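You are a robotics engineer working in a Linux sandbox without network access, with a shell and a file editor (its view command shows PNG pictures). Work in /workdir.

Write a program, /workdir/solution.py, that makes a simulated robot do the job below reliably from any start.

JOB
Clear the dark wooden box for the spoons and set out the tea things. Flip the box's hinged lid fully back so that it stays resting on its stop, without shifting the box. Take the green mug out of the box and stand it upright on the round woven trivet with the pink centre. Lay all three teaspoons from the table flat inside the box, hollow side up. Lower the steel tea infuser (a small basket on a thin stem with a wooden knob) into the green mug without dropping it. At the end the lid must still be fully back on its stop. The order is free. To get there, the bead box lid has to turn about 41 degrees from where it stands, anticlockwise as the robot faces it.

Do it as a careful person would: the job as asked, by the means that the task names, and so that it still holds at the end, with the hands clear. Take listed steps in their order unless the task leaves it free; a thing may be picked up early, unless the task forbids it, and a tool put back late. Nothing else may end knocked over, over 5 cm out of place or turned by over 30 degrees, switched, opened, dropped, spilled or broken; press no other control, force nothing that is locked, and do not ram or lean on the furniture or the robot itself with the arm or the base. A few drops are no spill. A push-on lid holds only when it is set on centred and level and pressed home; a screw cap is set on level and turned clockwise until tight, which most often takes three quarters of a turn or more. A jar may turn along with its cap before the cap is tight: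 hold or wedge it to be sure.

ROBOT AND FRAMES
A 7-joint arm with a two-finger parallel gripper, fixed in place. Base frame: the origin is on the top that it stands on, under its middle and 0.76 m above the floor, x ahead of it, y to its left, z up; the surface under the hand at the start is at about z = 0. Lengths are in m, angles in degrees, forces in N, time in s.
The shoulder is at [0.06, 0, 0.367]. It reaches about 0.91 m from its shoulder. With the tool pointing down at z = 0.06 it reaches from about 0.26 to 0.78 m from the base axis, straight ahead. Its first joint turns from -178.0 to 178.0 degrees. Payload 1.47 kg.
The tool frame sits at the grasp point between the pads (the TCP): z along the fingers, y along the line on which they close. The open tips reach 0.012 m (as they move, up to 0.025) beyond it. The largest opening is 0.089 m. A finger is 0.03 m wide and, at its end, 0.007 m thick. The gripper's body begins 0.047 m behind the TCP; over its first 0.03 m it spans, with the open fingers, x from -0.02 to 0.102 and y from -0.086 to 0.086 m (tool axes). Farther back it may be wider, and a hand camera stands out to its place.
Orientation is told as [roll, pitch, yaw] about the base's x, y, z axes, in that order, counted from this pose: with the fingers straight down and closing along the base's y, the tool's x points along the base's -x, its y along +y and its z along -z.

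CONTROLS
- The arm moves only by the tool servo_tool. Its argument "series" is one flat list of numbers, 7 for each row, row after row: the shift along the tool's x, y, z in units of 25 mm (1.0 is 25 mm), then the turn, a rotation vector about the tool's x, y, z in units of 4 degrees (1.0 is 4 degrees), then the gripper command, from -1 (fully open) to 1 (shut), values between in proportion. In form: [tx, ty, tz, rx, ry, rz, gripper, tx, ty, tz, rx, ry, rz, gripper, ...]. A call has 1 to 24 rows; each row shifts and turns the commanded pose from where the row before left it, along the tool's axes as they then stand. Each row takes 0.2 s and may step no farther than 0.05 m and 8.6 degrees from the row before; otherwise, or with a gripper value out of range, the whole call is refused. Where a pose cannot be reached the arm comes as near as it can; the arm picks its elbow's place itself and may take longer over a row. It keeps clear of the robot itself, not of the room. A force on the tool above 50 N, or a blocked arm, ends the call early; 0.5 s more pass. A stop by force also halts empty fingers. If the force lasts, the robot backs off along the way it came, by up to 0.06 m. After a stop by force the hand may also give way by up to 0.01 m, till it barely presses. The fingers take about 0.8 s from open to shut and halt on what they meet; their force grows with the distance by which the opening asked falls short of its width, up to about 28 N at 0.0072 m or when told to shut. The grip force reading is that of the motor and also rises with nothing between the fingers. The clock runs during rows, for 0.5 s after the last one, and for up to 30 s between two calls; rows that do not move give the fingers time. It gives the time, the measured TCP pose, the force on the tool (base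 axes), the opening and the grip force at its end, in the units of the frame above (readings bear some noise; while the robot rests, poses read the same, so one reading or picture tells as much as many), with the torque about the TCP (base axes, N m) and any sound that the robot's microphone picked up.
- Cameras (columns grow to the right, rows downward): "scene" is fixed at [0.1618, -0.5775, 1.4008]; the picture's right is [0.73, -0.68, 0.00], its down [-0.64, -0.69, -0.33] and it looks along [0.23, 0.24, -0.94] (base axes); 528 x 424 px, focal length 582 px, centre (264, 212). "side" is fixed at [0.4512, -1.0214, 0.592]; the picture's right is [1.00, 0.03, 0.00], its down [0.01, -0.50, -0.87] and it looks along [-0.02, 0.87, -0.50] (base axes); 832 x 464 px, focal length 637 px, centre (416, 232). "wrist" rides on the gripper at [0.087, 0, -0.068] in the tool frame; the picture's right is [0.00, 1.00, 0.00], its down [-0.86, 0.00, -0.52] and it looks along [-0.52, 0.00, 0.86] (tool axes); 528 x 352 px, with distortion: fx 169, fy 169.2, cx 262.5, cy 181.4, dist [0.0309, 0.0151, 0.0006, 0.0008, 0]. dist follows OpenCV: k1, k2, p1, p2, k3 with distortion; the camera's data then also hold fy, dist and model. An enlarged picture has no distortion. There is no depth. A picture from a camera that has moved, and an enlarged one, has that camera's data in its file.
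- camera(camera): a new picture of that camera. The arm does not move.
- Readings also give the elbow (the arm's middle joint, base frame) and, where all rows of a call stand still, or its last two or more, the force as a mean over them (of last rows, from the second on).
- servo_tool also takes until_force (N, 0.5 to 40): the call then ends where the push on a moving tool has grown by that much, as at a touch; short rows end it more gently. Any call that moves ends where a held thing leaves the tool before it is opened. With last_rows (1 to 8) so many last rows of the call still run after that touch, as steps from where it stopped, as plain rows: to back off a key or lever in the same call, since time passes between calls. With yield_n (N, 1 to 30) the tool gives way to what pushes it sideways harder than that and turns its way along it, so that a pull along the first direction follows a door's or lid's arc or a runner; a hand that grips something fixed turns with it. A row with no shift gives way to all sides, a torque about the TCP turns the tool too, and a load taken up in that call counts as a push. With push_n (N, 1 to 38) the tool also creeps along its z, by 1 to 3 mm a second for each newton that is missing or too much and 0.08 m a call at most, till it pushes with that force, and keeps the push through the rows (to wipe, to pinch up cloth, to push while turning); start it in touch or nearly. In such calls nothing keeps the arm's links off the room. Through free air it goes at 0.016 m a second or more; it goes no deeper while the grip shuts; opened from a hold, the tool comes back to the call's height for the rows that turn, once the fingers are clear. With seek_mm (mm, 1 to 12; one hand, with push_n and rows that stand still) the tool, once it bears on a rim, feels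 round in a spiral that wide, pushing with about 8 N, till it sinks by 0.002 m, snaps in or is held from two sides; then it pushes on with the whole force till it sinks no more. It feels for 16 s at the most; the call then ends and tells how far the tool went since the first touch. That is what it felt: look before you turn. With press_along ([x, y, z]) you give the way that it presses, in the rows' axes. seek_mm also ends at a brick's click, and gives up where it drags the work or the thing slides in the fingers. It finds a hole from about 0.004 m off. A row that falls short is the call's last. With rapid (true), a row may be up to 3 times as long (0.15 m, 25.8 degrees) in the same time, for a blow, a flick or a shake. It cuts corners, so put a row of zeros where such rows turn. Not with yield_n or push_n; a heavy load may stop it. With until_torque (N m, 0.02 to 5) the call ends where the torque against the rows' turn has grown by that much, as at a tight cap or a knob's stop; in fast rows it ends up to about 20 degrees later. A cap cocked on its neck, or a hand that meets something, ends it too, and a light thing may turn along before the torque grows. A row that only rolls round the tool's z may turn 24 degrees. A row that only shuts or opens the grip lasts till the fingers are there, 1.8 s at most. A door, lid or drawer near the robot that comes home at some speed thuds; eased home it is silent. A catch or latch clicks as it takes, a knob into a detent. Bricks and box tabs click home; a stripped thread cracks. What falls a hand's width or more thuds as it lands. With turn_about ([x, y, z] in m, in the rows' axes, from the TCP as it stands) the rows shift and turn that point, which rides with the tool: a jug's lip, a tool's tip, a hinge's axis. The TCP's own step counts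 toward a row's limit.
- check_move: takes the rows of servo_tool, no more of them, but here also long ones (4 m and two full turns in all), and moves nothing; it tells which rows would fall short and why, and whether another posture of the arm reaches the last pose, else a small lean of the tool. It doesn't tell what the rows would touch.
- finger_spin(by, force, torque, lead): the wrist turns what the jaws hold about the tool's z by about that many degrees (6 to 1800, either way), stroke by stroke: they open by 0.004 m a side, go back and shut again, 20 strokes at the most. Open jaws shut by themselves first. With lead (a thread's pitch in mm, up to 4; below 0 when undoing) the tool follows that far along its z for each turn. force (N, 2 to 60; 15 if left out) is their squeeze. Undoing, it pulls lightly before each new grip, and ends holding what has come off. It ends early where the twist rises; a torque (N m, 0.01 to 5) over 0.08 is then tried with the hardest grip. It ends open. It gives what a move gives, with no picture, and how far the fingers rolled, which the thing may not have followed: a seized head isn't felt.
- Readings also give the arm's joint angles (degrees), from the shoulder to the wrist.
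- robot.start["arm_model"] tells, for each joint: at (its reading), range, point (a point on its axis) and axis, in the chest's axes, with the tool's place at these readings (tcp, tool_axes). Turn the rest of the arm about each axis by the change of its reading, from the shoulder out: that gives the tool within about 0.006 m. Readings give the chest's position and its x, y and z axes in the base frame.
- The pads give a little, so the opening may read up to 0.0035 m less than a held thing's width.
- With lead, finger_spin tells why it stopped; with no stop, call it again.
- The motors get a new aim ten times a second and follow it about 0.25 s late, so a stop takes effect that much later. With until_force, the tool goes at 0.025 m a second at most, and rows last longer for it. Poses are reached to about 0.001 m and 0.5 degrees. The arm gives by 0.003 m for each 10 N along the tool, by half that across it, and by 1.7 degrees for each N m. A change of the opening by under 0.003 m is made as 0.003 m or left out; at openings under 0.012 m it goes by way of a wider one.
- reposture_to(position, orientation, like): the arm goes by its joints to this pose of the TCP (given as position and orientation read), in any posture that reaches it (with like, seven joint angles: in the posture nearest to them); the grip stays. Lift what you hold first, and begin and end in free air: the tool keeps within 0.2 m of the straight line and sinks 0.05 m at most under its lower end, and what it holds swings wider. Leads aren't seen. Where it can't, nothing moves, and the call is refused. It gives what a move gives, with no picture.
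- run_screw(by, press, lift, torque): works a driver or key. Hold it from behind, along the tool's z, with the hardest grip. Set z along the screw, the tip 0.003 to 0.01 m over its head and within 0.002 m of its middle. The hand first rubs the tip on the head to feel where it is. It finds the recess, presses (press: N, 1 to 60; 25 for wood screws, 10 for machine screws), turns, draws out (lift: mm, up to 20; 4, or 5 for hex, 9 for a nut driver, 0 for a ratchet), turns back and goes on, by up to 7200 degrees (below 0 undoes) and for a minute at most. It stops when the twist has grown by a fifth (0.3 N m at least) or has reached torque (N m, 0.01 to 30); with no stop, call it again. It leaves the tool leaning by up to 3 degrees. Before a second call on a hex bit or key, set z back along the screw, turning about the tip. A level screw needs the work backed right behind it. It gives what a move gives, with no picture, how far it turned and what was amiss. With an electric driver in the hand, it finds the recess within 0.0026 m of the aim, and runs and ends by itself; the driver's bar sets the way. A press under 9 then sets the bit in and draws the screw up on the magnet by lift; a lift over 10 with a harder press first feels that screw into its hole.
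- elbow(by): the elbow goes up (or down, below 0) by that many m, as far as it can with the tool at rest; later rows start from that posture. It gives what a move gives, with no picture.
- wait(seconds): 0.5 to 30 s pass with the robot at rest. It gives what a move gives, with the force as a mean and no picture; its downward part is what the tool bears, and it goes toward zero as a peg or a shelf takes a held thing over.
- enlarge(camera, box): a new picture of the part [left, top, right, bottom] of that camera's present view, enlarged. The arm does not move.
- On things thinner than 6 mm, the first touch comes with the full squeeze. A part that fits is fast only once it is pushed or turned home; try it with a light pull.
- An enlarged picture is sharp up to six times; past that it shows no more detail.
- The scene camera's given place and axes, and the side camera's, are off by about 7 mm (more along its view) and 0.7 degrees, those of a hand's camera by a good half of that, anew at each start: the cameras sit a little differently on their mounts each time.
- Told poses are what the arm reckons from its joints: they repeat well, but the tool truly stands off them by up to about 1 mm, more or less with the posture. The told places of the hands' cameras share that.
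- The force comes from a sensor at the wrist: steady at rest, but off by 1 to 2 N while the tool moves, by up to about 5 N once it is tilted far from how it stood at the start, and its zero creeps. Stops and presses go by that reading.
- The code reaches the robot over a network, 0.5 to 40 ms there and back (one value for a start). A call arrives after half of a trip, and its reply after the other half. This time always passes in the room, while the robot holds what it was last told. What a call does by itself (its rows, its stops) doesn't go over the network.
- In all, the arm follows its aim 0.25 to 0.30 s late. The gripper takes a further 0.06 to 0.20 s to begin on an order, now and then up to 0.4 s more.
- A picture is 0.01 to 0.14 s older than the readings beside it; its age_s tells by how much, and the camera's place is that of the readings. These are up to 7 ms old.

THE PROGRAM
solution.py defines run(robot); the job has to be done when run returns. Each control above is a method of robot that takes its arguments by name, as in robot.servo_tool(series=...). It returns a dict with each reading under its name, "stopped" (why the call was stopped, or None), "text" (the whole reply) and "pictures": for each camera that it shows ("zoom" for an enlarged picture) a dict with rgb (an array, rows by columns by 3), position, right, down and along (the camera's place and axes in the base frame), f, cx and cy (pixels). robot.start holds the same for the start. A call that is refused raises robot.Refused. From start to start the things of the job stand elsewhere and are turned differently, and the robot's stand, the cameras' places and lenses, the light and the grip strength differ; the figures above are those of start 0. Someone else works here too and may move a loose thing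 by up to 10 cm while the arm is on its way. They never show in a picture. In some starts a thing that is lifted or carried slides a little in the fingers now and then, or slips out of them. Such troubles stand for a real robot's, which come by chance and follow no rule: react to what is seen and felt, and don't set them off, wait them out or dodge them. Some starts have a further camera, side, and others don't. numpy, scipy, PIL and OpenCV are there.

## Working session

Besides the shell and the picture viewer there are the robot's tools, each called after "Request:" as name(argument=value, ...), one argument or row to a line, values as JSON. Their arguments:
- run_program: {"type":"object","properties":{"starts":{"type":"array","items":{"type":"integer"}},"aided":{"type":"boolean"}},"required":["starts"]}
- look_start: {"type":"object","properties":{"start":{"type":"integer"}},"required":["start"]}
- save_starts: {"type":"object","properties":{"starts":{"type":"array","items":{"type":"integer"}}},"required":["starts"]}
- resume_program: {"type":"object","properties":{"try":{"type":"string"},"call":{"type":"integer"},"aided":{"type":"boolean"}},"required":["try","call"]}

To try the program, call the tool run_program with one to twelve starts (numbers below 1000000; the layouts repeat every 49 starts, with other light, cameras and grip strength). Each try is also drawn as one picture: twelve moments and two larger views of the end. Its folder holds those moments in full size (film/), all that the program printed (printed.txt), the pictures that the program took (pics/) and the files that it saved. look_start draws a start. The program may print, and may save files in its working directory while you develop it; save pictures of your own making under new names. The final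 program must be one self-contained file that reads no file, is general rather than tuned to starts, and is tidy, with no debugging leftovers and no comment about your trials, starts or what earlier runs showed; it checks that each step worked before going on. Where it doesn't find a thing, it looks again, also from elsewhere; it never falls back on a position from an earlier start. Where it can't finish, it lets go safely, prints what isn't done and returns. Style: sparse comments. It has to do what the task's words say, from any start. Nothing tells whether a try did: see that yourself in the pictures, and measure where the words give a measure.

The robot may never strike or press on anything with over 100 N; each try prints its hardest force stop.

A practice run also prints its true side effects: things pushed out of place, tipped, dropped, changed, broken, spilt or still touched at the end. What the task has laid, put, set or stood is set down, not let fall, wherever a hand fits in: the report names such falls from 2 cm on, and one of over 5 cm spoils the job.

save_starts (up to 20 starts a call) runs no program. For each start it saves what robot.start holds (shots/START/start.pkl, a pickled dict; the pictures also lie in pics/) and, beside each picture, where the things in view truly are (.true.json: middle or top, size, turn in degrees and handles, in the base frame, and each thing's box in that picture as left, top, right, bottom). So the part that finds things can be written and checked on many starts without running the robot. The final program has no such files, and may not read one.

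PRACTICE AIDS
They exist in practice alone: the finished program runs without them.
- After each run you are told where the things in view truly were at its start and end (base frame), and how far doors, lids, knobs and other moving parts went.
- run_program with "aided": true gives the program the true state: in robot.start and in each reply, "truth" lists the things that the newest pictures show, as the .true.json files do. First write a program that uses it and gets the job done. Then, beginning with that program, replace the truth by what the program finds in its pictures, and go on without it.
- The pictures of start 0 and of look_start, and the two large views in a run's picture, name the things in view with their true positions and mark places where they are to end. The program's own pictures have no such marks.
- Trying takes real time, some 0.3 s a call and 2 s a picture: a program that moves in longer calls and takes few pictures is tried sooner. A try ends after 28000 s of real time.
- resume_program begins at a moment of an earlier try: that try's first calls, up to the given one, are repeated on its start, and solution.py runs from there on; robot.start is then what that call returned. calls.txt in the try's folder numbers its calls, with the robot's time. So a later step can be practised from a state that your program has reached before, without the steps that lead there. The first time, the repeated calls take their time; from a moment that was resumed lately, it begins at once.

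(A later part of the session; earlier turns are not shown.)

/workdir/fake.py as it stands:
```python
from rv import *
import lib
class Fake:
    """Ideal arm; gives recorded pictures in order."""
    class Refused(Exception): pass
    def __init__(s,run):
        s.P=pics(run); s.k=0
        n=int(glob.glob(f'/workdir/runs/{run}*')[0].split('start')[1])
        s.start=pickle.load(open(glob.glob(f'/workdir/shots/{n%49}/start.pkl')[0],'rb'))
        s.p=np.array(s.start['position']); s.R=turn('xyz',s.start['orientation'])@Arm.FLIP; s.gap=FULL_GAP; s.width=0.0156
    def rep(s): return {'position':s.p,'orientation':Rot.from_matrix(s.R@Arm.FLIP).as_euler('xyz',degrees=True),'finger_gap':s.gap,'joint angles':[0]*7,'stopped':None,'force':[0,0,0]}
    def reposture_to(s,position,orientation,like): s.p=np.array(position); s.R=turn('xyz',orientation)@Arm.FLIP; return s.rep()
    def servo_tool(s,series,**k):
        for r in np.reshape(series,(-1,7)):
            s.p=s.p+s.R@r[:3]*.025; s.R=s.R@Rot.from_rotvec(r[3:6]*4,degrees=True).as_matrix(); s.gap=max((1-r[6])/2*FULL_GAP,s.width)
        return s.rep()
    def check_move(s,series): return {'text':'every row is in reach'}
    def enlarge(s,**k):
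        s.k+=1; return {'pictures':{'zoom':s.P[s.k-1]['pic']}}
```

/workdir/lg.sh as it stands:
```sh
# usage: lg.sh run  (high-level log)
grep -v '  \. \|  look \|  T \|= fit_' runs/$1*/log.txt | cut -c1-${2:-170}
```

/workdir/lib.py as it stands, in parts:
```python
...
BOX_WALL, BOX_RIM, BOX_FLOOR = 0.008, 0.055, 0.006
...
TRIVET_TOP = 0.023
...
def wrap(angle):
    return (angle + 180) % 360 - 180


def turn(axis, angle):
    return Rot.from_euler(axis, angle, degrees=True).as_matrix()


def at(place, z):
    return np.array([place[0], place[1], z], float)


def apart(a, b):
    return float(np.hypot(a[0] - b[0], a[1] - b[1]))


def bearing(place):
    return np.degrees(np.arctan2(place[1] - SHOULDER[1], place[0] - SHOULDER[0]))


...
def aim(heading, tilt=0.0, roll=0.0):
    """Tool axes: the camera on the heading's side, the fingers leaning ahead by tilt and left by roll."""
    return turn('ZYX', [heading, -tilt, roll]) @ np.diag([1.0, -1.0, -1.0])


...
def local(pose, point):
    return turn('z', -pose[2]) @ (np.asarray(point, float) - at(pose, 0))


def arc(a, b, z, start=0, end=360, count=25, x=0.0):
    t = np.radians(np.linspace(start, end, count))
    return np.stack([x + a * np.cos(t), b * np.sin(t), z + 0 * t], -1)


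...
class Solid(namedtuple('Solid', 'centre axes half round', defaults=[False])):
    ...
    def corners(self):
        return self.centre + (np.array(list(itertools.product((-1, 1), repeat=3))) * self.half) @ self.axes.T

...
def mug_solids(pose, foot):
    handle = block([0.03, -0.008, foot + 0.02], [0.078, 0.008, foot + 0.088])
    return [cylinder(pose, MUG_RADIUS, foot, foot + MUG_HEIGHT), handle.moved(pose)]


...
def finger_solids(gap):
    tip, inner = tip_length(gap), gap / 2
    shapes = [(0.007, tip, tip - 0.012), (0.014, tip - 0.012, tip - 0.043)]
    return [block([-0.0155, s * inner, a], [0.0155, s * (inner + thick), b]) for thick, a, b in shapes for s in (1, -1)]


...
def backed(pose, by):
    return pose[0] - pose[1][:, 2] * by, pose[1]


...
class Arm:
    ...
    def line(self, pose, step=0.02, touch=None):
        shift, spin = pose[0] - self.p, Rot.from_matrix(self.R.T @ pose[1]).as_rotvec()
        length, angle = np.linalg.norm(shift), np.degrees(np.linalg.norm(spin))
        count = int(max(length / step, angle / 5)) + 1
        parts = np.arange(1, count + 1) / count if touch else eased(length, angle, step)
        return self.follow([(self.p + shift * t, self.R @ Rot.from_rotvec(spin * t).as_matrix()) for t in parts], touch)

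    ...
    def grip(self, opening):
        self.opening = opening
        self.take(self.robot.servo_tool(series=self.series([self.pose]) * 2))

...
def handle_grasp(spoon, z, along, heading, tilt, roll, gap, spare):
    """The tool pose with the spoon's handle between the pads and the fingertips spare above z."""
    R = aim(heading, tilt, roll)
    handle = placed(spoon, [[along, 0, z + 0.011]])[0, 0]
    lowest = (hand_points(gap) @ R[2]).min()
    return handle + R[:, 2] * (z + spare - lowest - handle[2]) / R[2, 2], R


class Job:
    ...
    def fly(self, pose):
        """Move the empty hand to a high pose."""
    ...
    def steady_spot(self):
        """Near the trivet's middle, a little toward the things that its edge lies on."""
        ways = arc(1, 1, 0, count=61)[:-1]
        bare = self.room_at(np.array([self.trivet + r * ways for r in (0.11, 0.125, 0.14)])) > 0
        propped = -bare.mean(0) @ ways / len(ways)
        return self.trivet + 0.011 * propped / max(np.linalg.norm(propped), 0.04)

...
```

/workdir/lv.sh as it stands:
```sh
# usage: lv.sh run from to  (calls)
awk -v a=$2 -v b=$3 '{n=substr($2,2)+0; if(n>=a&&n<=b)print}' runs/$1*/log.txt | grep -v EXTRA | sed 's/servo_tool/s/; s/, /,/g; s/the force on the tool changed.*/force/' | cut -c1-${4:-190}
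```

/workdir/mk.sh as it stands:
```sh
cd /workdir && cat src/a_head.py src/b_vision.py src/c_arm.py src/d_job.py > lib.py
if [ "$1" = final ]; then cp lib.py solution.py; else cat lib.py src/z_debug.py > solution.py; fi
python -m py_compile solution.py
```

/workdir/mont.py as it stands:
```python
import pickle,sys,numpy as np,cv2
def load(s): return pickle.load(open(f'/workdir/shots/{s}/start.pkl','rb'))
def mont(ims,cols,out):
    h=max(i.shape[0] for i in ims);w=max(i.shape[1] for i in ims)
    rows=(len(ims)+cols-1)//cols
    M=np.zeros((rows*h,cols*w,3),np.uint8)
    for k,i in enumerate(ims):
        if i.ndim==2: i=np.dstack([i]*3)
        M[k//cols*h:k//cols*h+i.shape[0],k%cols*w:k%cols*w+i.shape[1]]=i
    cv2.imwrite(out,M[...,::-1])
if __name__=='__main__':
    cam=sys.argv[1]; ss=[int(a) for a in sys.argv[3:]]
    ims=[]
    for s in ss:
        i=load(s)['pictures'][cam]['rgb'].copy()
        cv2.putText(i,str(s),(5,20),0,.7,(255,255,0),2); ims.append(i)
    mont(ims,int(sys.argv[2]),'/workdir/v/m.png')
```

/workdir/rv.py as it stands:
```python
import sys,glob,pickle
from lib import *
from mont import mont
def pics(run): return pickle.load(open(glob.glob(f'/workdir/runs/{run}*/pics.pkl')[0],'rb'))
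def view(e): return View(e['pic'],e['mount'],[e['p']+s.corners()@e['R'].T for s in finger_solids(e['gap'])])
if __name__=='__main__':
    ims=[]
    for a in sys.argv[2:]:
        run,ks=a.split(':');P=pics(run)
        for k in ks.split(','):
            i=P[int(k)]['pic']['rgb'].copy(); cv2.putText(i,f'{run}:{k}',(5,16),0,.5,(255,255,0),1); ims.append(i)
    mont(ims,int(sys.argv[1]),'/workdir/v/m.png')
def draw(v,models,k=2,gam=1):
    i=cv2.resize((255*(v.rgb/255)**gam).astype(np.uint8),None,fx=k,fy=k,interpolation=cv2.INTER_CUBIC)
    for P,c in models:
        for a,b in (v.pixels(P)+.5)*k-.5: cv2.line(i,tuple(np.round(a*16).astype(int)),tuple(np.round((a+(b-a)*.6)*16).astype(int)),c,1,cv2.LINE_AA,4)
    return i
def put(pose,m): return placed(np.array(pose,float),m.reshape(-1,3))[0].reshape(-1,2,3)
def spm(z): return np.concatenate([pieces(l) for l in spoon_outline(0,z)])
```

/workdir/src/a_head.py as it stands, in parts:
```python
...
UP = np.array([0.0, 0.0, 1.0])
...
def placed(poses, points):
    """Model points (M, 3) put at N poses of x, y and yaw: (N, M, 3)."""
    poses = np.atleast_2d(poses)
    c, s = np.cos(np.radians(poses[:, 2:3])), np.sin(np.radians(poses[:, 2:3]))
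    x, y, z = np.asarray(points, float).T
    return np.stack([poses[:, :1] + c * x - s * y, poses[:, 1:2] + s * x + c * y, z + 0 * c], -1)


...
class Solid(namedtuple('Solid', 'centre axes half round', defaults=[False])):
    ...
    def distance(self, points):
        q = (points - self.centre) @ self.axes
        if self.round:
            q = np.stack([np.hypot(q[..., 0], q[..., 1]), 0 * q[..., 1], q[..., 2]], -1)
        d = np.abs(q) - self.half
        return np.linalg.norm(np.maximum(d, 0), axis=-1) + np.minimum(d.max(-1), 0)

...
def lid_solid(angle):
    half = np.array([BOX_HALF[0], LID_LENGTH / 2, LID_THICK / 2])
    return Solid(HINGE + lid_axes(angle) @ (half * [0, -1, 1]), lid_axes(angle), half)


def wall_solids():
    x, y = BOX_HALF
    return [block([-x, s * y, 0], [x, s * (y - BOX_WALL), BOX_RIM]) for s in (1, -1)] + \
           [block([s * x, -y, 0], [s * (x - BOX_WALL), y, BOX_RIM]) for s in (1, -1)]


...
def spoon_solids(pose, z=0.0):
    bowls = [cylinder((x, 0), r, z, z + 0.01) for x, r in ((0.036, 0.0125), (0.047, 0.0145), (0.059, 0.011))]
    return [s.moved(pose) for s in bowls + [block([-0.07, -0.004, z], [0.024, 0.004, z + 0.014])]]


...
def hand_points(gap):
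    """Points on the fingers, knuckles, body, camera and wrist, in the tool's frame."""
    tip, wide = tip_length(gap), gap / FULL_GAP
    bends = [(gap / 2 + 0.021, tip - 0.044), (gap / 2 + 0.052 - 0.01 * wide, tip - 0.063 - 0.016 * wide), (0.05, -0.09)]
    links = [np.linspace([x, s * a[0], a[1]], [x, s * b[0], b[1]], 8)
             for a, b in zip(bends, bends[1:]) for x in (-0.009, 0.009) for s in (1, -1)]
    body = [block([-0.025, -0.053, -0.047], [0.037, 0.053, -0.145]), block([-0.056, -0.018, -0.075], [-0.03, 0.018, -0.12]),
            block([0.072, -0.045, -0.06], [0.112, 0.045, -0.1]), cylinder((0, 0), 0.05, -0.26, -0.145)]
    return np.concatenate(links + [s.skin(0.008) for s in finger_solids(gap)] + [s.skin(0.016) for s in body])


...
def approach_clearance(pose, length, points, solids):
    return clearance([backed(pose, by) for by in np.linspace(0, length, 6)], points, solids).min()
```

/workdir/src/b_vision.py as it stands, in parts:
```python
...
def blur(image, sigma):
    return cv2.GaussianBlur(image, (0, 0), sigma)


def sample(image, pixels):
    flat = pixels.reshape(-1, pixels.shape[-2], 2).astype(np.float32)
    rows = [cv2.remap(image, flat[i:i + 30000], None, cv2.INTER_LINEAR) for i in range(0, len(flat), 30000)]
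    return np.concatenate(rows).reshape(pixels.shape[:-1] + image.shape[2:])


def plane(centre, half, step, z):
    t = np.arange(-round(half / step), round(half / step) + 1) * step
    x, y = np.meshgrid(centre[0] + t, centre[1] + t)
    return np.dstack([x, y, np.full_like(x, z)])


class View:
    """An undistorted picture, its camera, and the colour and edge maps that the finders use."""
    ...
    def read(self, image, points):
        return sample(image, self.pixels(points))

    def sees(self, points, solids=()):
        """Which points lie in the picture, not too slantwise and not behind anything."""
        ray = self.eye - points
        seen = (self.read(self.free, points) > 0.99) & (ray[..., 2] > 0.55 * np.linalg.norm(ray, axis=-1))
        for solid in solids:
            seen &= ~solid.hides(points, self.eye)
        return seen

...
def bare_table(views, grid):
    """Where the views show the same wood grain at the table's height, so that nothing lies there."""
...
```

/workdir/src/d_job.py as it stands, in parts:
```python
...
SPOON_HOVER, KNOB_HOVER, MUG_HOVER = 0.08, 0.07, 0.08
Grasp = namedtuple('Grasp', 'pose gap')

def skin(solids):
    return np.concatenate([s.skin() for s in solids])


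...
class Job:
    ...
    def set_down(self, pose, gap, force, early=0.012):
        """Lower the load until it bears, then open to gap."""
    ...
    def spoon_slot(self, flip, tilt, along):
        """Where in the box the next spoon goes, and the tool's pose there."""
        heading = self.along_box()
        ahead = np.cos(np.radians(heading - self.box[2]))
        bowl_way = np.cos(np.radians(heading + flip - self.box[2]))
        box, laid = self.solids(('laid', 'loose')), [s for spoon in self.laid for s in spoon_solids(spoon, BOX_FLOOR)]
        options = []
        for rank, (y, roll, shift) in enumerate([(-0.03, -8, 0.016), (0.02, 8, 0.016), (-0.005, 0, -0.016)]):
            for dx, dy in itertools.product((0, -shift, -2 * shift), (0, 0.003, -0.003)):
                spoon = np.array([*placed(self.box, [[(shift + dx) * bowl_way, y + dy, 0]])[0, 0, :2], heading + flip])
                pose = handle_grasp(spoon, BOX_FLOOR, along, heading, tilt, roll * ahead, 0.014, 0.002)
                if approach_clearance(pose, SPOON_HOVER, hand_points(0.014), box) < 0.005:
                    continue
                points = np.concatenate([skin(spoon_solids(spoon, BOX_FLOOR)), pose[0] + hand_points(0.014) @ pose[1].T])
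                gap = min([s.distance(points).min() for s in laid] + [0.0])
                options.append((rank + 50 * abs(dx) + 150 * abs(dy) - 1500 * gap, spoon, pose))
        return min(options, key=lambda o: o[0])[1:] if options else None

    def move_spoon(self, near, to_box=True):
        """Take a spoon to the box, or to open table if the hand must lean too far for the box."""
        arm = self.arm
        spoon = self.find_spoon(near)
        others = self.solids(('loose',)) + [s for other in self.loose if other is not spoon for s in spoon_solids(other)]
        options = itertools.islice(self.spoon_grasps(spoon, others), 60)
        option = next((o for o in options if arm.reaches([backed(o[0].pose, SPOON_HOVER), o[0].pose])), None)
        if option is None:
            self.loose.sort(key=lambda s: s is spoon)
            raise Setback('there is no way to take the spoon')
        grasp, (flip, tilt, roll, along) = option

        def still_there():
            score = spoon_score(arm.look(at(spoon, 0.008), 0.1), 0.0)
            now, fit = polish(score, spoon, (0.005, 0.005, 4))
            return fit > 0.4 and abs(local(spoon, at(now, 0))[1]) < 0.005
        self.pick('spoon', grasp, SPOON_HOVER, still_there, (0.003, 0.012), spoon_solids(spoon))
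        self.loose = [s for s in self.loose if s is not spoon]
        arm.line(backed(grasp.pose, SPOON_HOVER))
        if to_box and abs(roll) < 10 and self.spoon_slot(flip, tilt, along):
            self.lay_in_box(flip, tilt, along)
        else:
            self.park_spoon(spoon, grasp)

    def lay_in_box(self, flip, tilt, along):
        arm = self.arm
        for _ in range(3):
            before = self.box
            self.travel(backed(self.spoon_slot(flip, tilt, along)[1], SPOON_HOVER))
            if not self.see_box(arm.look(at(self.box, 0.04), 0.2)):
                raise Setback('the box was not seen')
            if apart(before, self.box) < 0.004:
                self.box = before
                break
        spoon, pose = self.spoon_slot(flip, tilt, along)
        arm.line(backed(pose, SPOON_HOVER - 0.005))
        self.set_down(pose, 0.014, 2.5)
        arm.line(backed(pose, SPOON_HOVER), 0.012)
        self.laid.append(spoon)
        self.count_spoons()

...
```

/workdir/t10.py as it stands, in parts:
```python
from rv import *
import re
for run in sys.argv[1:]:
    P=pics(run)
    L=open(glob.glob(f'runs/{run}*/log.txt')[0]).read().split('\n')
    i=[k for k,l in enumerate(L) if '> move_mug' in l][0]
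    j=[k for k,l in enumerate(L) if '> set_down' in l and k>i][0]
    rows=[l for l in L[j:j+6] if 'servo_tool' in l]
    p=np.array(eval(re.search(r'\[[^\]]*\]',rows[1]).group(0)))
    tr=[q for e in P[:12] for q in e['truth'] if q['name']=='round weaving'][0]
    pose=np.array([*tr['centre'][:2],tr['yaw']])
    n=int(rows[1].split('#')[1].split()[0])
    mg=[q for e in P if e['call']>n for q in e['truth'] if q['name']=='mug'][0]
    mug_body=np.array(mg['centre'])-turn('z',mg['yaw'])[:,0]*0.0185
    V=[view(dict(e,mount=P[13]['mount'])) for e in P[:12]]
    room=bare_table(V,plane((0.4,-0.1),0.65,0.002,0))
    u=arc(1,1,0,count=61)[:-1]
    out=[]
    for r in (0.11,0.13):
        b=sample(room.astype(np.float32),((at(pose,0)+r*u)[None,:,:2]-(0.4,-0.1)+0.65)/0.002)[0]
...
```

```bash
cd /workdir && cat > fin.py <<'E'
from rv import *
import os
for d in sorted(glob.glob(f'runs/{sys.argv[1]}*')):
    P=pickle.load(open(d+'/pics.pkl','rb'))
    T={}
    for e in P:
        names={q['name'] for q in e['truth'] or []}
        for n in names: T[n]=[q for q in e['truth'] if q['name']==n]
    b=[q for q in T.get('bead box',[]) ][0]; box=np.array([*b.get('centre',b.get('top'))[:2],b['yaw']])
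    sp=sorted([(*np.round(local(box,q['centre'])*1000).astype(int).tolist(),round(wrap(q['yaw']-box[2])),q['tilt']) for q in T['teaspoon']],key=lambda t:t[1])
    tr=T['round weaving'][0]; m=T['mug'][0]; i=T['filled tea infuser'][0]
    c=np.array(m['centre'])-turn('z',m['yaw'])[:,0]*0.0185
    print(d[5:],sp,'mug',np.round(local([*tr['centre'][:2],tr['yaw']],c)[:2]*1000).tolist(),m['tilt'],'inf',round(apart(c,i['centre'])*1000),i['centre'][2],i['tilt'])
E
python fin.py 010; python t10.py 010_start10 010_start2 010_start6
```

```text
010_start10 [(16, -29, 13, 0, 13), (-11, -3, 13, 0, 0), (-16, 25, 13, 179, 18)] mug [-7.0, 2.0] 5 inf 9 0.099 5
010_start11 [(-15, -30, 13, -180, 5), (18, -4, 13, 179, 0), (-17, 22, 13, 179, 13)] mug [-1.0, 5.0] 1 inf 2 0.099 1
010_start12 [(17, -30, 13, 0, 0), (-16, -5, 13, 0, 5), (-15, 21, 13, 179, 13)] mug [-0.0, 10.0] 1 inf 1 0.099 1
010_start2 [(-17, -30, 13, -180, 5), (15, -3, 13, 179, 0), (17, 24, 13, -1, 13)] mug [-2.0, 6.0] 1 inf 1 0.099 1
010_start21 [(-17, -30, 13, -180, 5), (17, -5, 13, -178, 18), (18, 20, 13, 1, 5)] mug [1.0, 8.0] 1 inf 1 0.099 1
010_start3 [(18, -27, 13, -1, 13), (19, -26, 17, 0, 14), (17, 23, 13, 0, 0)] mug [-1.0, 8.0] 1 inf 2 0.099 1
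010_start4 [(-15, -29, 13, -180, 18), (-15, -4, 13, -1, 0), (18, 22, 13, 0, 5)] mug [-0.0, 6.0] 1 inf 4 0.099 1
010_start40 [(-16, -32, 13, -180, 0), (-16, -5, 13, 0, 0), (19, 22, 13, -1, 0)] mug [1.0, 8.0] 1 inf 5 0.099 1
010_start5 [(-15, -31, 13, 179, 0), (-16, -4, 13, 0, 0), (17, 21, 13, 3, 18)] mug [-5.0, 7.0] 1 inf 2 0.099 1
010_start6 [(-15, -30, 13, 177, 5), (-14, -29, 17, 178, 10), (-16, 21, 13, 179, 13)] mug [-1.0, 2.0] 1 inf 3 0.099 1
010_start7 [(-17, -30, 13, 179, 5), (16, -4, 13, -180, 0), (17, 22, 13, -1, 5)] mug [-3.0, 5.0] 1 inf 1 0.099 1
010_start9 [(-16, -30, 13, -180, 5), (16, -4, 13, 179, 0), (-17, 20, 13, 179, 13)] mug [-0.0, 7.0] 1 inf 2 0.099 1
010_start10 set [-1.  6.] after [-4.5  3. ] tilt 5 prop [array([-0.03,  0.05]), array([-0.07,  0.15])]
010_start2 set [3.4 7.3] after [1.5 8. ] tilt 1 prop [array([0.08, 0.15]), array([-0.03,  0.23])]
010_start6 set [-0.3  3.8] after [-0.5  2.7] tilt 1 prop [array([0.02, 0.17]), array([-0.03,  0.18])]
```

```bash
cd /workdir && cat > t15.py <<'E'
from rv import *
ims=[]
for d in sorted(glob.glob('runs/010*'))[:6]+['runs/009_start35','runs/009_start24','runs/008_start0']:
    P=pics(d[5:]+'/../'+d[5:]) if 0 else pickle.load(open(d+'/pics.pkl','rb'))
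    tr=[q for e in P[:12] for q in e['truth'] if q['name']=='round weaving'][0]
    pose=np.array([*tr['centre'][:2],tr['yaw']])
    V=[view(dict(e,mount=P[13]['mount'])) for e in P[:12]]
    room=bare_table(V,plane((0.4,-0.1),0.65,0.002,0))
    u=arc(1,1,0,count=61)[:-1]
    out=[]
    for rs in ((0.11,0.125,0.14),(0.13,0.15,0.17),(0.11,0.13,0.15,0.17,0.19)):
        b=sample(room.astype(np.float32),(np.array([at(pose,0)+r*u for r in rs])[...,:2]-(0.4,-0.1)+0.65)/0.002).mean(0)
        dd=turn('z',-pose[2])@-(u*b[:,None]).mean(0); out.append((round(np.degrees(np.arctan2(dd[1],dd[0]))),round(float(np.linalg.norm(dd)),2)))
    print(d[5:],out,round(bearing(pose)-pose[2]))
E
python t15.py
```

```text
010_start10 [(109, 0.12), (92, 0.14), (82, 0.13)] 42
010_start11 [(102, 0.17), (91, 0.19), (83, 0.18)] 42
010_start12 [(93, 0.18), (95, 0.24), (87, 0.21)] 42
010_start2 [(97, 0.14), (105, 0.18), (91, 0.16)] 42
010_start21 [(88, 0.2), (91, 0.24), (82, 0.23)] 46
010_start3 [(84, 0.21), (95, 0.21), (86, 0.2)] 46
009_start35 [(132, 0.07), (96, 0.17), (87, 0.15)] 42
009_start24 [(86, 0.16), (87, 0.24), (83, 0.2)] 45
008_start0 [(87, 0.18), (90, 0.24), (81, 0.21)] 37
```

```bash
cd /workdir && sed -i 's/for r in (0.11, 0.125, 0.14)\]/for r in np.linspace(0.11, 0.19, 5)]/; s/0.011 \* propped \/ max(np.linalg.norm(propped), 0.04)/0.014 * propped \/ max(np.linalg.norm(propped), 0.08)/' src/d_job.py && sh mk.sh && grep -n 'move_spoon' runs/010_start2/log.txt | head -1; sed -n 68,74p runs/010_start2/calls.txt | cut -c1-150
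cat > exp1.py <<'E'

def run(robot):
    robot.start = robot.camera(camera='wrist') if 'wrist' not in robot.start.get('pictures', {}) else robot.start
    j = Job(robot); arm = j.arm
    j.box, j.lid = np.array([0.7, 0.07, 0.0]), 100
    j.fly((np.array([0.68, 0.065, 0.3]), aim(0)))
    for gap in (0.014, 0.010):
        arm.grip(gap)
        for roll in (0, 4):
            for side in (-1, 1):
                def P(y): return handle_grasp(np.array([0.7, 0.07 + y, 0]), BOX_FLOOR, -0.008, 0, 0, roll * side, 0.014, 0.003)
                arm.line(P(-0.005), 0.02)
                arm.line(P(-0.005 + side * 0.015), 0.02)
                t = arm.line(P(-0.005 + side * 0.045), 0.001, touch=1.0)
                print(gap, roll, side, t, np.round(1000 * (arm.p - P(0)[0]), 1), arm.gap)
                arm.line(P(-0.005), 0.02)
    arm.line(backed(arm.pose, 0.15))
E
cat lib.py exp1.py > solution.py
```

```text
149: 114.0 #76 > move_spoon
68 101.0 s servo_tool
69 103.2 s servo_tool
70 106.1 s servo_tool
71 107.5 s servo_tool
72 109.2 s servo_tool
73 110.8 s servo_tool
74 113.3 s reposture_to
```

Request:
resume_program(
  try="010_start2",
  call=75,
  aided=true,
)

```text
start 2: the program crashed; ended at 114 s after 1 calls; force stops 0; side effects: none; picture: runs/011_start2/film.png
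truly, at the start (base frame, m): bead box lid middle [0.7, 0.105, 0.124], turned to 58.6 degrees (shut 0.0, open 100.0); mug middle [0.698, 0.075, 0.054], turned 0.0 degrees; round weaving middle [0.437, 0.336, 0.021], turned 0.0 degrees; teaspoon middle [0.3, -0.035, 0.007], turned 167.0 degrees; bead box top [0.7, 0.07, 0.006], turned 0.0 degrees; teaspoon middle [0.503, -0.073, 0.007], turned -17.0 degrees; teaspoon middle [0.428, 0.183, 0.007], turned -172.0 degrees; filled tea infuser middle [0.793, 0.309, 0.07], turned 91.0 degrees
truly, at the end (base frame, m): bead box lid middle [0.7, 0.159, 0.132], turned to 100.0 degrees (shut 0.0, open 100.0); mug middle [0.453, 0.342, 0.071], turned 1.0 degrees; round weaving middle [0.437, 0.336, 0.019], turned 0.0 degrees; teaspoon middle [0.3, -0.035, 0.007], turned 167.0 degrees; bead box top [0.7, 0.07, 0.006], turned 0.0 degrees; teaspoon middle [0.503, -0.073, 0.007], turned -17.0 degrees; teaspoon middle [0.428, 0.183, 0.007], turned -172.0 degrees; filled tea infuser middle [0.793, 0.309, 0.07], turned 91.0 degrees; cream mug middle [0.334, 0.444, 0.06], turned -1.0 degrees; tea bag tag middle [0.305, 0.419, 0.062], turned to -0.4 degrees (shut -35.0, open 35.0); coral yarn ball middle [0.558, 0.422, 0.056], turned 0.0 degrees; amber jar candle middle [0.471, 0.484, 0.044], turned -11.0 degrees; ten-centimetre embroidery hoop middle [0.545, 0.312, 0.005], turned 159.0 degrees; ten-centimetre embroidery hoop outer ring middle [0.546, 0.316, 0.005], turned 159.0 degrees; fringed mug rug middle [0.355, 0.433, 0.003], turned 40.0 degrees; short speckled yarn middle [0.321, 0.285, 0.005]
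truly, parts that move: bead box lid turns from 0 (shut) to 100 (open) degrees: 58.6 at the start, 58.6 to 100 on the way, 100 at the end; tea bag tag turns from -35 (shut) to 35 (open) degrees: 1.2 at the start, -0.4 to 1.2 on the way, -0.4 at the end; count key slides from 0 (shut) to 3 (open) mm: -0 at the start, -0 to -0 on the way, -0 at the end
Traceback (most recent call last):
  File "solution.py", line 1319, in run
    j = Job(robot); arm = j.arm
  File "solution.py", line 706, in __init__
    self.arm = Arm(robot)
               ~~~^^^^^^^
  File "solution.py", line 605, in __init__
    self.take(robot.start)
    ~~~~~~~~~^^^^^^^^^^^^^
  File "solution.py", line 611, in take
    self.p, self.R = np.array(reply['position'], float), turn('xyz', reply['orientation']) @ self.FLIP
                              ~~~~~^^^^^^^^^^^^
KeyError: 'position'
```

```bash
cd /workdir && sed -i "s/    robot.start = robot.camera.*/    robot.start = dict(robot.start, pictures=robot.camera(camera='wrist')['pictures'])/" exp1.py && cat lib.py exp1.py > solution.py
```

```text
(no output)
```

Request:
resume_program(
  try="010_start2",
  call=75,
  aided=true,
)

```text
start 2: the program ran to its end; ended at 181 s after 38 calls; force stops 0; side effects: none; picture: runs/012_start2/film.png
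truly, at the start (base frame, m): bead box lid middle [0.7, 0.105, 0.124], turned to 58.6 degrees (shut 0.0, open 100.0); mug middle [0.698, 0.075, 0.054], turned 0.0 degrees; round weaving middle [0.437, 0.336, 0.021], turned 0.0 degrees; teaspoon middle [0.3, -0.035, 0.007], turned 167.0 degrees; bead box top [0.7, 0.07, 0.006], turned 0.0 degrees; teaspoon middle [0.503, -0.073, 0.007], turned -17.0 degrees; teaspoon middle [0.428, 0.183, 0.007], turned -172.0 degrees; filled tea infuser middle [0.793, 0.309, 0.07], turned 91.0 degrees
truly, at the end (base frame, m): bead box lid middle [0.7, 0.159, 0.132], turned to 100.0 degrees (shut 0.0, open 100.0); mug middle [0.453, 0.342, 0.071], turned 1.0 degrees; round weaving middle [0.437, 0.336, 0.019], turned 0.0 degrees; teaspoon middle [0.3, -0.035, 0.007], turned 167.0 degrees; bead box top [0.7, 0.07, 0.006], turned 0.0 degrees; teaspoon middle [0.503, -0.073, 0.007], turned -17.0 degrees; teaspoon middle [0.428, 0.183, 0.007], turned -172.0 degrees; filled tea infuser middle [0.793, 0.309, 0.07], turned 91.0 degrees; bead box middle [0.7, 0.07, 0.028], turned 0.0 degrees; count key middle [0.81, 0.189, 0.02], slid to -0.0 (shut 0.0, open 0.003); row counter middle [0.81, 0.205, 0.01], turned 0.0 degrees; smallest embroidery hoop middle [0.648, 0.344, 0.014], turned 100.0 degrees; smallest embroidery hoop outer ring middle [0.652, 0.345, 0.014], turned 100.0 degrees; grey lock of fleece middle [0.935, 0.225, 0.01], turned -24.0 degrees; plain bamboo ring middle [0.646, 0.346, 0.005], turned 0.0 degrees; ten-centimetre embroidery hoop middle [0.545, 0.312, 0.005], turned 159.0 degrees
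truly, parts that move: bead box lid turns from 0 (shut) to 100 (open) degrees: 58.6 at the start, 58.6 to 100 on the way, 100 at the end; tea bag tag turns from -35 (shut) to 35 (open) degrees: -0.4 at the start, -0.4 to -0.4 on the way, -0.4 at the end; count key slides from 0 (shut) to 3 (open) mm: -0 at the start, -0 to -0 on the way, -0 at the end
0.014 0 -1 True [ -0.2 -34.9   0. ] 0.0136
0.014 0 1 True [-0.3 16.4 -0.3] 0.0136
0.014 4 -1 True [ -0.4 -40.2   0.1] 0.0136
0.014 4 1 True [-0.1 21.8 -0.2] 0.0136
0.01 0 -1 True [ -0.1 -37.1   0.4] 0.0092
0.01 0 1 True [ 0.2 18.4  0. ] 0.0092
0.01 4 -1 True [  0.4 -41.6  -0.5] 0.0092
0.01 4 1 True [ 0.  23.6  0.9] 0.0092
```

```bash
cd /workdir && python - <<'E'
def rep(a,b,n=1):
    global s
    assert s.count(a)>=1,a
    assert n==0 or s.count(a)==n,(a,s.count(a))
    s=s.replace(a,b)
p='src/a_head.py'; s=open(p).read()
rep("(gap / 2 + 0.021, tip - 0.044), (gap / 2 + 0.052 - 0.01 * wide","(gap / 2 + 0.021, tip - 0.0455), (gap / 2 + 0.0535 - 0.01 * wide")
open(p,'w').write(s)
p='src/d_job.py'; s=open(p).read()
a=s.index("        box, laid = self.solids(('laid', 'loose'))"); b=s.index("    def move_spoon")
s=s[:a]+'''        box, hand, options = self.solids(('laid', 'loose')), hand_points(SPOON_GAP), []
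        for rank, (y, roll, shift) in enumerate(SPOON_SLOTS):
            for dx, dy in itertools.product((0, -shift, -2 * shift), (0, 0.003, -0.003, 0.007, -0.007)):
                spoon = at(placed(self.box, [[(shift + dx) * bowl_way, y + dy, 0]])[0, 0], heading + flip)
                pose = handle_grasp(spoon, BOX_FLOOR, along, heading, tilt, roll * ahead, SPOON_GAP, 0.003)
                if approach_clearance(pose, SPOON_HOVER, hand, box) > 0.003:
                    fingers = pose[0] + hand @ pose[1].T
                    points = np.concatenate([skin(spoon_solids(spoon)), fingers[fingers[:, 2] < BOX_FLOOR + 0.012]])
                    overlap = sum(np.maximum(-s.distance(points * [1, 1, 0] + 0.005 * UP), 0).sum()
                                  for other in self.laid for s in spoon_solids(other))
                    options.append((rank + 100 * abs(dx) + 700 * abs(dy) + 300 * overlap, spoon, pose))
        return min(options, key=lambda o: o[0])[1:] if options else None

'''+s[b:]
rep("Grasp = namedtuple","""SPOON_GAP = 0.013
# Places for the spoons across the box: y, the hand's lean away from the wall, and the shift toward the bowl.
SPOON_SLOTS = [(-0.033, -3, 0.02), (0.016, 4, 0.02), (-0.0085, 0, -0.02)]
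Grasp = namedtuple""")
rep("self.set_down(pose, 0.014, 2.5)","self.set_down(pose, SPOON_GAP, 2.5)")
open(p,'w').write(s)
E
sh mk.sh; cat > t14.py <<'E'
from fake import *
solids=wall_solids()+[lid_solid(100)]
for y in (-0.04,-0.035,-0.033,0.016,0.022):
    print(y,[round(1000*approach_clearance(handle_grasp(np.array([0.016,y,0]),BOX_FLOOR,-0.008,0,0,r*np.sign(y),0.013,0.003),0.08,hand_points(0.013),solids),1) for r in (0,3,4)])
rng=np.random.default_rng(0)
from collections import Counter
C=Counter()
for t in range(60):
    j=Job(Fake('009_start40')) if t==0 else j
    j.box=np.array([0.7,0.07,0]); j.lid=100; j.laid=[]; o=[]
    for k in range(3):
        flip=rng.choice([0,180]); tilt=rng.choice([0,0,0,0,10,-10,20,-20]); along=rng.choice([-0.008,-0.008,-0.024,0.004])
        r=j.spoon_slot(flip,tilt,along)
        if r is None: C['none',int(tilt),float(along)]+=1; continue
        sp=r[0]; o.append(round((sp[1]-0.07)*1000)); j.laid.append(sp+rng.normal(0,1,3)*[.003,.0015,2])
    C[tuple(o)]+=1
print(C)
E
python t14.py
```

```text
-0.04 [np.float64(-0.5), np.float64(1.6), np.float64(1.9)]
-0.035 [np.float64(-0.5), np.float64(2.2), np.float64(3.2)]
-0.033 [np.float64(1.5), np.float64(3.9), np.float64(4.8)]
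0.016 [np.float64(0.9), np.float64(4.6), np.float64(5.8)]
0.022 [np.float64(-2.6), np.float64(-1.3), np.float64(-0.1)]
Counter({(-33, 16, -8): 58, (-33, -8, 16): 1, (-33, 16, -6): 1})
```

```bash
cd /workdir && cat > hold.py <<'E'
from rv import *
for d in sorted(glob.glob(f'runs/{sys.argv[1]}*')):
    P=pickle.load(open(d+'/pics.pkl','rb')); out=[]
    for k,e in enumerate(P):
        for q in e['truth'] or []:
            if 'centre' not in q: continue
            c=np.array(q['centre']); v=(c-e['p'])
            R=e['R']; hd=np.degrees(np.arctan2(-R[1,0],-R[0,0]))
            h=turn('z',-hd)@v*1000
            if q['name']=='teaspoon' and c[2]>0.04: out.append(f"s{k}({h[0]:.0f},{h[1]:.0f},{h[2]:.0f};{(q['yaw']-hd+90)%180-90:.0f},{q['tilt']})")
            if q['name']=='mug' and c[2]>0.085:
                b=turn('z',-hd)@(v-turn('z',q['yaw'])[:,0]*0.0185)*1000; out.append(f"m{k}({b[0]:.0f},{b[1]:.0f},{b[2]:.0f};{q['tilt']})")
            if q['name']=='filled tea infuser' and c[2]>0.12: out.append(f"i{k}({h[0]:.0f},{h[1]:.0f},{h[2]:.0f};{q['tilt']})")
    print(d[5:],*out)
E
python hold.py 010; python hold.py 009 | cut -c1-200
```

```text
010_start10 m18(-0,-0,-27;0) m19(-0,-0,-27;0) m20(-0,-0,-27;0) s24(-8,3,-21;0,8) s28(9,-3,-23;-1,8) s32(-9,0,-21;-0,1) s33(-9,-1,-21;-1,1) i38(-3,0,-70;0)
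010_start11 m18(1,-0,-29;0) m19(1,-0,-29;0) m20(1,-0,-29;0) s24(7,2,-21;-0,8) s28(9,-3,-21;0,7) s32(7,-0,-22;0,0) i37(0,0,-71;0)
010_start12 m22(-0,1,-28;0) m23(-0,0,-29;0) m24(-0,0,-29;0) s28(-9,3,-21;0,5) s32(8,-3,-21;-1,9) s36(-7,-0,-21;0,2) i41(1,1,-71;1)
010_start2 m18(-0,1,-28;0) m19(-0,1,-28;0) m20(-0,1,-28;0) s24(9,3,-21;0,9) s28(-9,-2,-21;-0,7) s32(9,-1,-21;-1,0) i37(-5,0,-70;1)
010_start21 m20(1,1,-29;0) m21(1,1,-29;0) m22(1,1,-29;0) s26(10,3,-21;1,10) s30(-9,-4,-21;1,9) s34(9,0,-21;2,16) i39(-7,1,-69;1)
010_start3 m18(0,1,-30;0) m19(0,0,-29;0) m20(0,0,-29;0) s24(-10,3,-20;1,7) s28(-8,-2,-21;-0,9) s32(-10,3,-21;0,8) i93(-1,1,-69;1)
010_start4 m18(0,1,-29;1) m19(0,1,-29;1) m20(-1,-0,-29;1) s26(6,2,-20;0,11) s30(-10,-4,-20;0,7) s34(-10,-0,-21;-0,1) i39(-5,1,-70;1)
010_start40 m21(1,1,-29;0) m22(1,1,-29;0) m23(1,1,-29;0) s27(9,3,-21;0,9) s31(-10,-2,-21;-1,8) s35(-7,-0,-22;-0,1) i40(0,0,-72;0)
010_start5 m20(-1,0,-29;0) m21(-1,0,-29;0) m22(-1,0,-29;0) s26(6,3,-21;-1,8) s30(-10,-3,-20;2,26) s34(-9,1,-21;-1,0) i39(-6,-0,-70;0)
010_start6 m21(-1,1,-30;0) m22(-1,0,-29;0) m23(-1,0,-29;0) s29(7,3,-21;-1,5) s33(4,2,-21;-1,8) s37(7,-4,-22;0,8) i112(-1,-1,-71;1)
010_start7 m18(-1,-1,-28;1) m19(-0,-0,-28;1) m20(0,-1,-28;1) s24(7,3,-21;-1,8) s28(-9,-3,-20;-0,9) s34(7,1,-20;0,0) i39(-6,-2,-69;1)
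010_start9 m21(1,1,-29;1) m22(1,1,-29;1) m23(1,1,-29;1) s27(10,3,-21;0,8) s31(9,-4,-21;0,8) s35(8,-0,-21;-0,1) i40(-1,-1,-71;0)
009_start1 m18(0,0,-29;1) s22(-2,3,-21;-1,8) s26(-9,-2,-21;0,9) s30(-9,1,-20;0,1) i36(-3,0,-70;0)
009_start21 m22(1,1,-29;0) s26(9,3,-22;-0,12) s30(-8,-3,-21;-1,8) s34(9,0,-21;0,1) i39(-5,0,-69;0) i40(-5,-0,-68;0) i41(-5,0,-69;0)
009_start24 m18(-1,0,-28;0) s24(6,3,-20;0,8) s28(4,-3,-21;0,8) s32(8,-0,-22;-0,1) i37(-3,0,-69;0)
009_start35 m18(1,1,-29;1) s22(9,3,-21;-1,8) s26(9,-2,-22;-1,11) s30(-13,1,-25;0,5) i35(-7,0,-64;0)
009_start40 m36(1,1,-29;0) s40(8,3,-22;0,8) s44(-8,-2,-21;-0,9) s48(-7,-0,-22;-1,0) i53(-0,1,-71;0) i54(-0,1,-70;1) i55(-1,1,-71;0)
009_start47 m23(1,2,-28;0) s27(-8,4,-21;0,6) s31(10,-2,-21;-1,7) s35(9,1,-22;-1,2) i40(2,1,-72;0) i41(1,-0,-72;0) i42(2,0,-71;0)
```

```bash
cd /workdir && python rv.py 2 010_start10:18 010_start2:18 010_start21:34 010_start5:30; for s in 5 21; do grep -A22 -m1 '> move_spoon' runs/010_start$s/log.txt | grep 'T teas\|servo' | cut -c1-130 | tail -9; grep 'T teas' runs/010_start$s/log.txt | sed -n 4,5p; done
```

```text
  67.1 #45   . servo_tool 4 4 [0.5627, 0.1865, 0.0308] [7.9, -0.4, -178.4] F [-0.2, -0.1, 0.4] [0.03, -0.02, 0.0] gap 0.0299 q [28
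  68.5 #46   . servo_tool 2  [0.5628, 0.1865, 0.0312] [7.9, -0.4, -178.4] F [-0.2, -0.4, 1.4] [0.02, 0.01, 0.01] gap 0.0064 q [28.
  70.2 #47   . servo_tool 6  [0.5626, 0.198, 0.1096] [8.1, 0.0, -177.9] F [-0.4, 0.4, -0.4] [-0.07, -0.05, 0.0] gap 0.006 q [30.0,
  73.5 #48   . servo_tool 13  [0.3333, 0.1964, 0.1095] [7.9, 0.4, -164.9] F [-0.2, -0.2, 0.3] [0.03, -0.01, 0.0] gap 0.006 q [41.9
  76.8 #49   . servo_tool 14 2.5 [0.336, 0.1868, 0.0397] [8.1, 0.0, -164.7] F [-0.3, -0.1, 0.1] [0.02, -0.03, 0.01] gap 0.006 q [4
  79.3 #50   . servo_tool 15 2.5 [0.3368, 0.1857, 0.0323] [8.1, 0.0, -164.7] F [-0.1, -0.2, 1.0] [0.04, 0.0, 0.01] gap 0.006 q [45
  80.4 #51   . servo_tool 2  [0.3368, 0.1857, 0.0322] [8.1, 0.0, -164.7] F [-0.3, -0.2, 0.4] [0.03, -0.04, 0.01] gap 0.0179 q [45.
  82.2 #52   . servo_tool 6  [0.3339, 0.1968, 0.11] [8.0, 0.0, -164.7] F [-0.5, -0.2, 0.1] [0.02, -0.07, 0.01] gap 0.0179 q [43.4,
  84.5 #53   . servo_tool 8  [0.334, 0.1962, 0.3004] [-0.1, 0.0, -165.1] F [-0.3, 0.1, 0.2] [-0.02, -0.04, 0.0] gap 0.0179 q [42.1
  89.0 #57   T teaspoon (0.346, 0.186, 0.007) 21.0 18  [-0.004, 0.019]
 170.3 #108   T teaspoon (0.684, 0.051, 0.093) 179.0 8  [0.084, 0.102]
  68.4 #45   . servo_tool 4 4 [0.6096, 0.1814, 0.0313] [19.8, -0.1, -172.6] F [0.3, -0.2, 0.2] [0.04, 0.04, -0.01] gap 0.0304 q [2
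  70.0 #46   . servo_tool 2  [0.6098, 0.1814, 0.0317] [19.8, 0.0, -172.6] F [0.7, -0.7, 1.0] [0.07, 0.02, -0.01] gap 0.0032 q [29.
  71.9 #47   . servo_tool 7  [0.6053, 0.2082, 0.1075] [20.1, -0.2, -172.5] F [0.5, -0.2, -0.7] [0.0, 0.06, -0.02] gap 0.0032 q [32
  78.0 #48   . servo_tool 24  [0.4425, 0.0623, 0.1664] [20.2, -0.1, 175.6] F [0.4, -0.2, 0.1] [0.04, 0.05, -0.02] gap 0.0032 q [29
  80.6 #49   . servo_tool 10  [0.4747, -0.0316, 0.1076] [19.9, 0.0, 161.2] F [0.6, -0.5, 0.0] [0.09, 0.06, -0.03] gap 0.0032 q [23
  84.1 #50   . servo_tool 15 2.5 [0.4663, -0.0547, 0.0413] [19.8, 0.0, 160.6] F [0.5, -0.1, 0.0] [0.03, 0.05, -0.03] gap 0.0032 q 
  86.7 #51   . servo_tool 15 2.5 [0.4653, -0.058, 0.0317] [20.3, -0.1, 160.6] F [0.4, -0.4, 0.4] [0.05, 0.05, -0.03] gap 0.0032 q 
  88.0 #52   . servo_tool 2  [0.4654, -0.0579, 0.0316] [20.3, -0.1, 160.6] F [0.5, -0.6, 0.2] [0.11, 0.05, -0.03] gap 0.0181 q [19
  90.2 #53   . servo_tool 7  [0.4736, -0.0322, 0.1078] [19.8, 0.2, 161.2] F [0.5, -0.8, 0.2] [0.12, 0.08, -0.05] gap 0.0181 q [23.
  96.3 #58   T teaspoon (0.454, -0.058, 0.007) 139.0 18  [-0.004, 0.019]
 179.4 #109   T teaspoon (0.633, 0.05, 0.094) -179.0 10  [0.085, 0.104]
```

View /workdir/v/m.png

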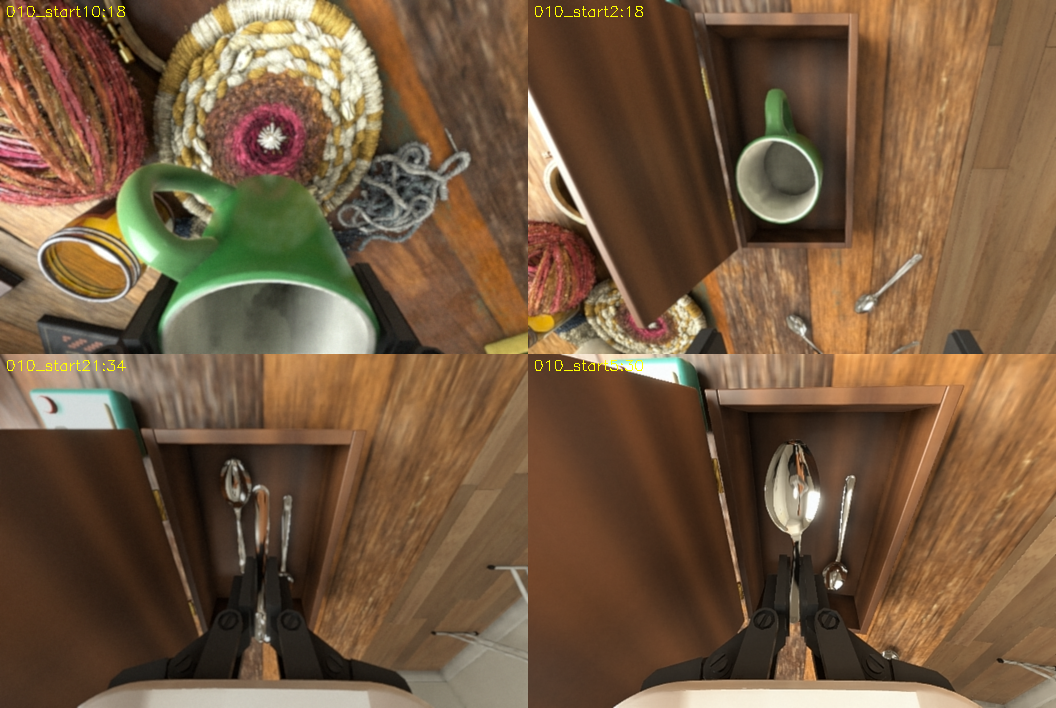

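```bash
cd /workdir && grep -h -B1 'grip missed' runs/010_start4/log.txt | head -3 | cut -c1-150; grep -ho 'stopped.*' runs/010_start2/log.txt | sed 's/[0-9.]\+/N/g' | sort | uniq -c | cut -c1-300
sed -i "s|glob.glob(f'/workdir/runs/{run}\*/pics.pkl')\[0\]|f'/workdir/runs/{run}/pics.pkl'|" rv.py; sed -i 's|runs/$1\*/log|runs/$1/log|' lg.sh lv.sh; sed -i "s|glob.glob(f'/workdir/runs/{run}\*')\[0\].split|run.split|" fake.py
cat >> src/b_vision.py <<'E'


def likeness(before, now, place, radius):
    """How well two views agree about a disc round the place, from -1 to 1."""
    grid = plane(place, radius, 0.001, place[2])
    seen = before.sees(grid) & now.sees(grid) & (np.linalg.norm(grid - place, axis=-1) < radius)
    a, b = (blur(v.read(v.light, grid), 3)[seen] for v in (before, now))
    return np.corrcoef(a, b)[0, 1] if seen.sum() > 1000 else 0.0
E
sh mk.sh; cat > t16.py <<'E'
from rv import *
for run in sorted(glob.glob('runs/010*')):
    run=run[5:]; P=pics(run); L=open(f'runs/{run}/log.txt').read().split('\n')
    i=[k for k,l in enumerate(L) if '> move_mug' in l][0]
    ks=[int(l.split()[-1]) for l in L[i:] if '  look ' in l][:4]
    tr=[q for e in P[:12] for q in e['truth'] if q['name']=='round weaving'][0]; c=at(tr['centre'],TRIVET_TOP)
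    a=view(P[ks[0]]); e=P[ks[3]]
    m=[q for q in e['truth'] if q['name']=='mug'][0]
    load=skin(mug_solids(at(e['p'],m['yaw']),e['p'][2]-0.076))
    o=[]
    for d in ((0,0),(.01,0),(0,.02),(-.02,0),(0,-.04),(.06,0)):
        b=View(e['pic'],e['mount'],[e['p']+s.corners()@e['R'].T for s in finger_solids(e['gap'])]+[load]); b.eye=b.eye+at(d,0)
        o.append(round(likeness(a,b,c,0.085),2))
    print(run,*o)
E
python t16.py
```

```text
 130.0 #87   . servo_tool 2  [0.5803, -0.0536, 0.0281] [0.1, 0.0, -162.8] F [0.2, 0.1, 0.1] [-0.02, 0.01, -0.01] gap 0.0299 q [-8.0, 41.2, 2.0, 113.9,
 130.0 #87 !! the grip missed
      5 stopped in row N: the force on the tool changed by as much as was asked; the commanded pose now lies on the row's line, as far along as the tool got   Ns
010_start10 0.75 0.51 0.12 0.38 0.42 0.09
010_start11 0.84 0.53 0.22 0.47 0.49 -0.06
010_start12 0.82 0.55 0.19 0.37 0.4 0.02
010_start2 0.94 0.69 0.36 0.41 0.41 -0.07
010_start21 0.85 0.6 0.22 0.4 0.38 0.02
010_start3 0.85 0.56 0.25 0.4 0.4 -0.03
010_start4 0.81 0.53 0.21 0.4 0.37 0.06
010_start40 0.72 0.47 0.14 0.41 0.45 0.14
010_start5 0.73 0.48 0.14 0.4 0.42 0.05
010_start6 0.81 0.53 0.14 0.45 0.39 -0.05
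010_start7 0.94 0.66 0.34 0.41 0.42 -0.07
010_start9 0.83 0.55 0.21 0.39 0.39 0.02
```

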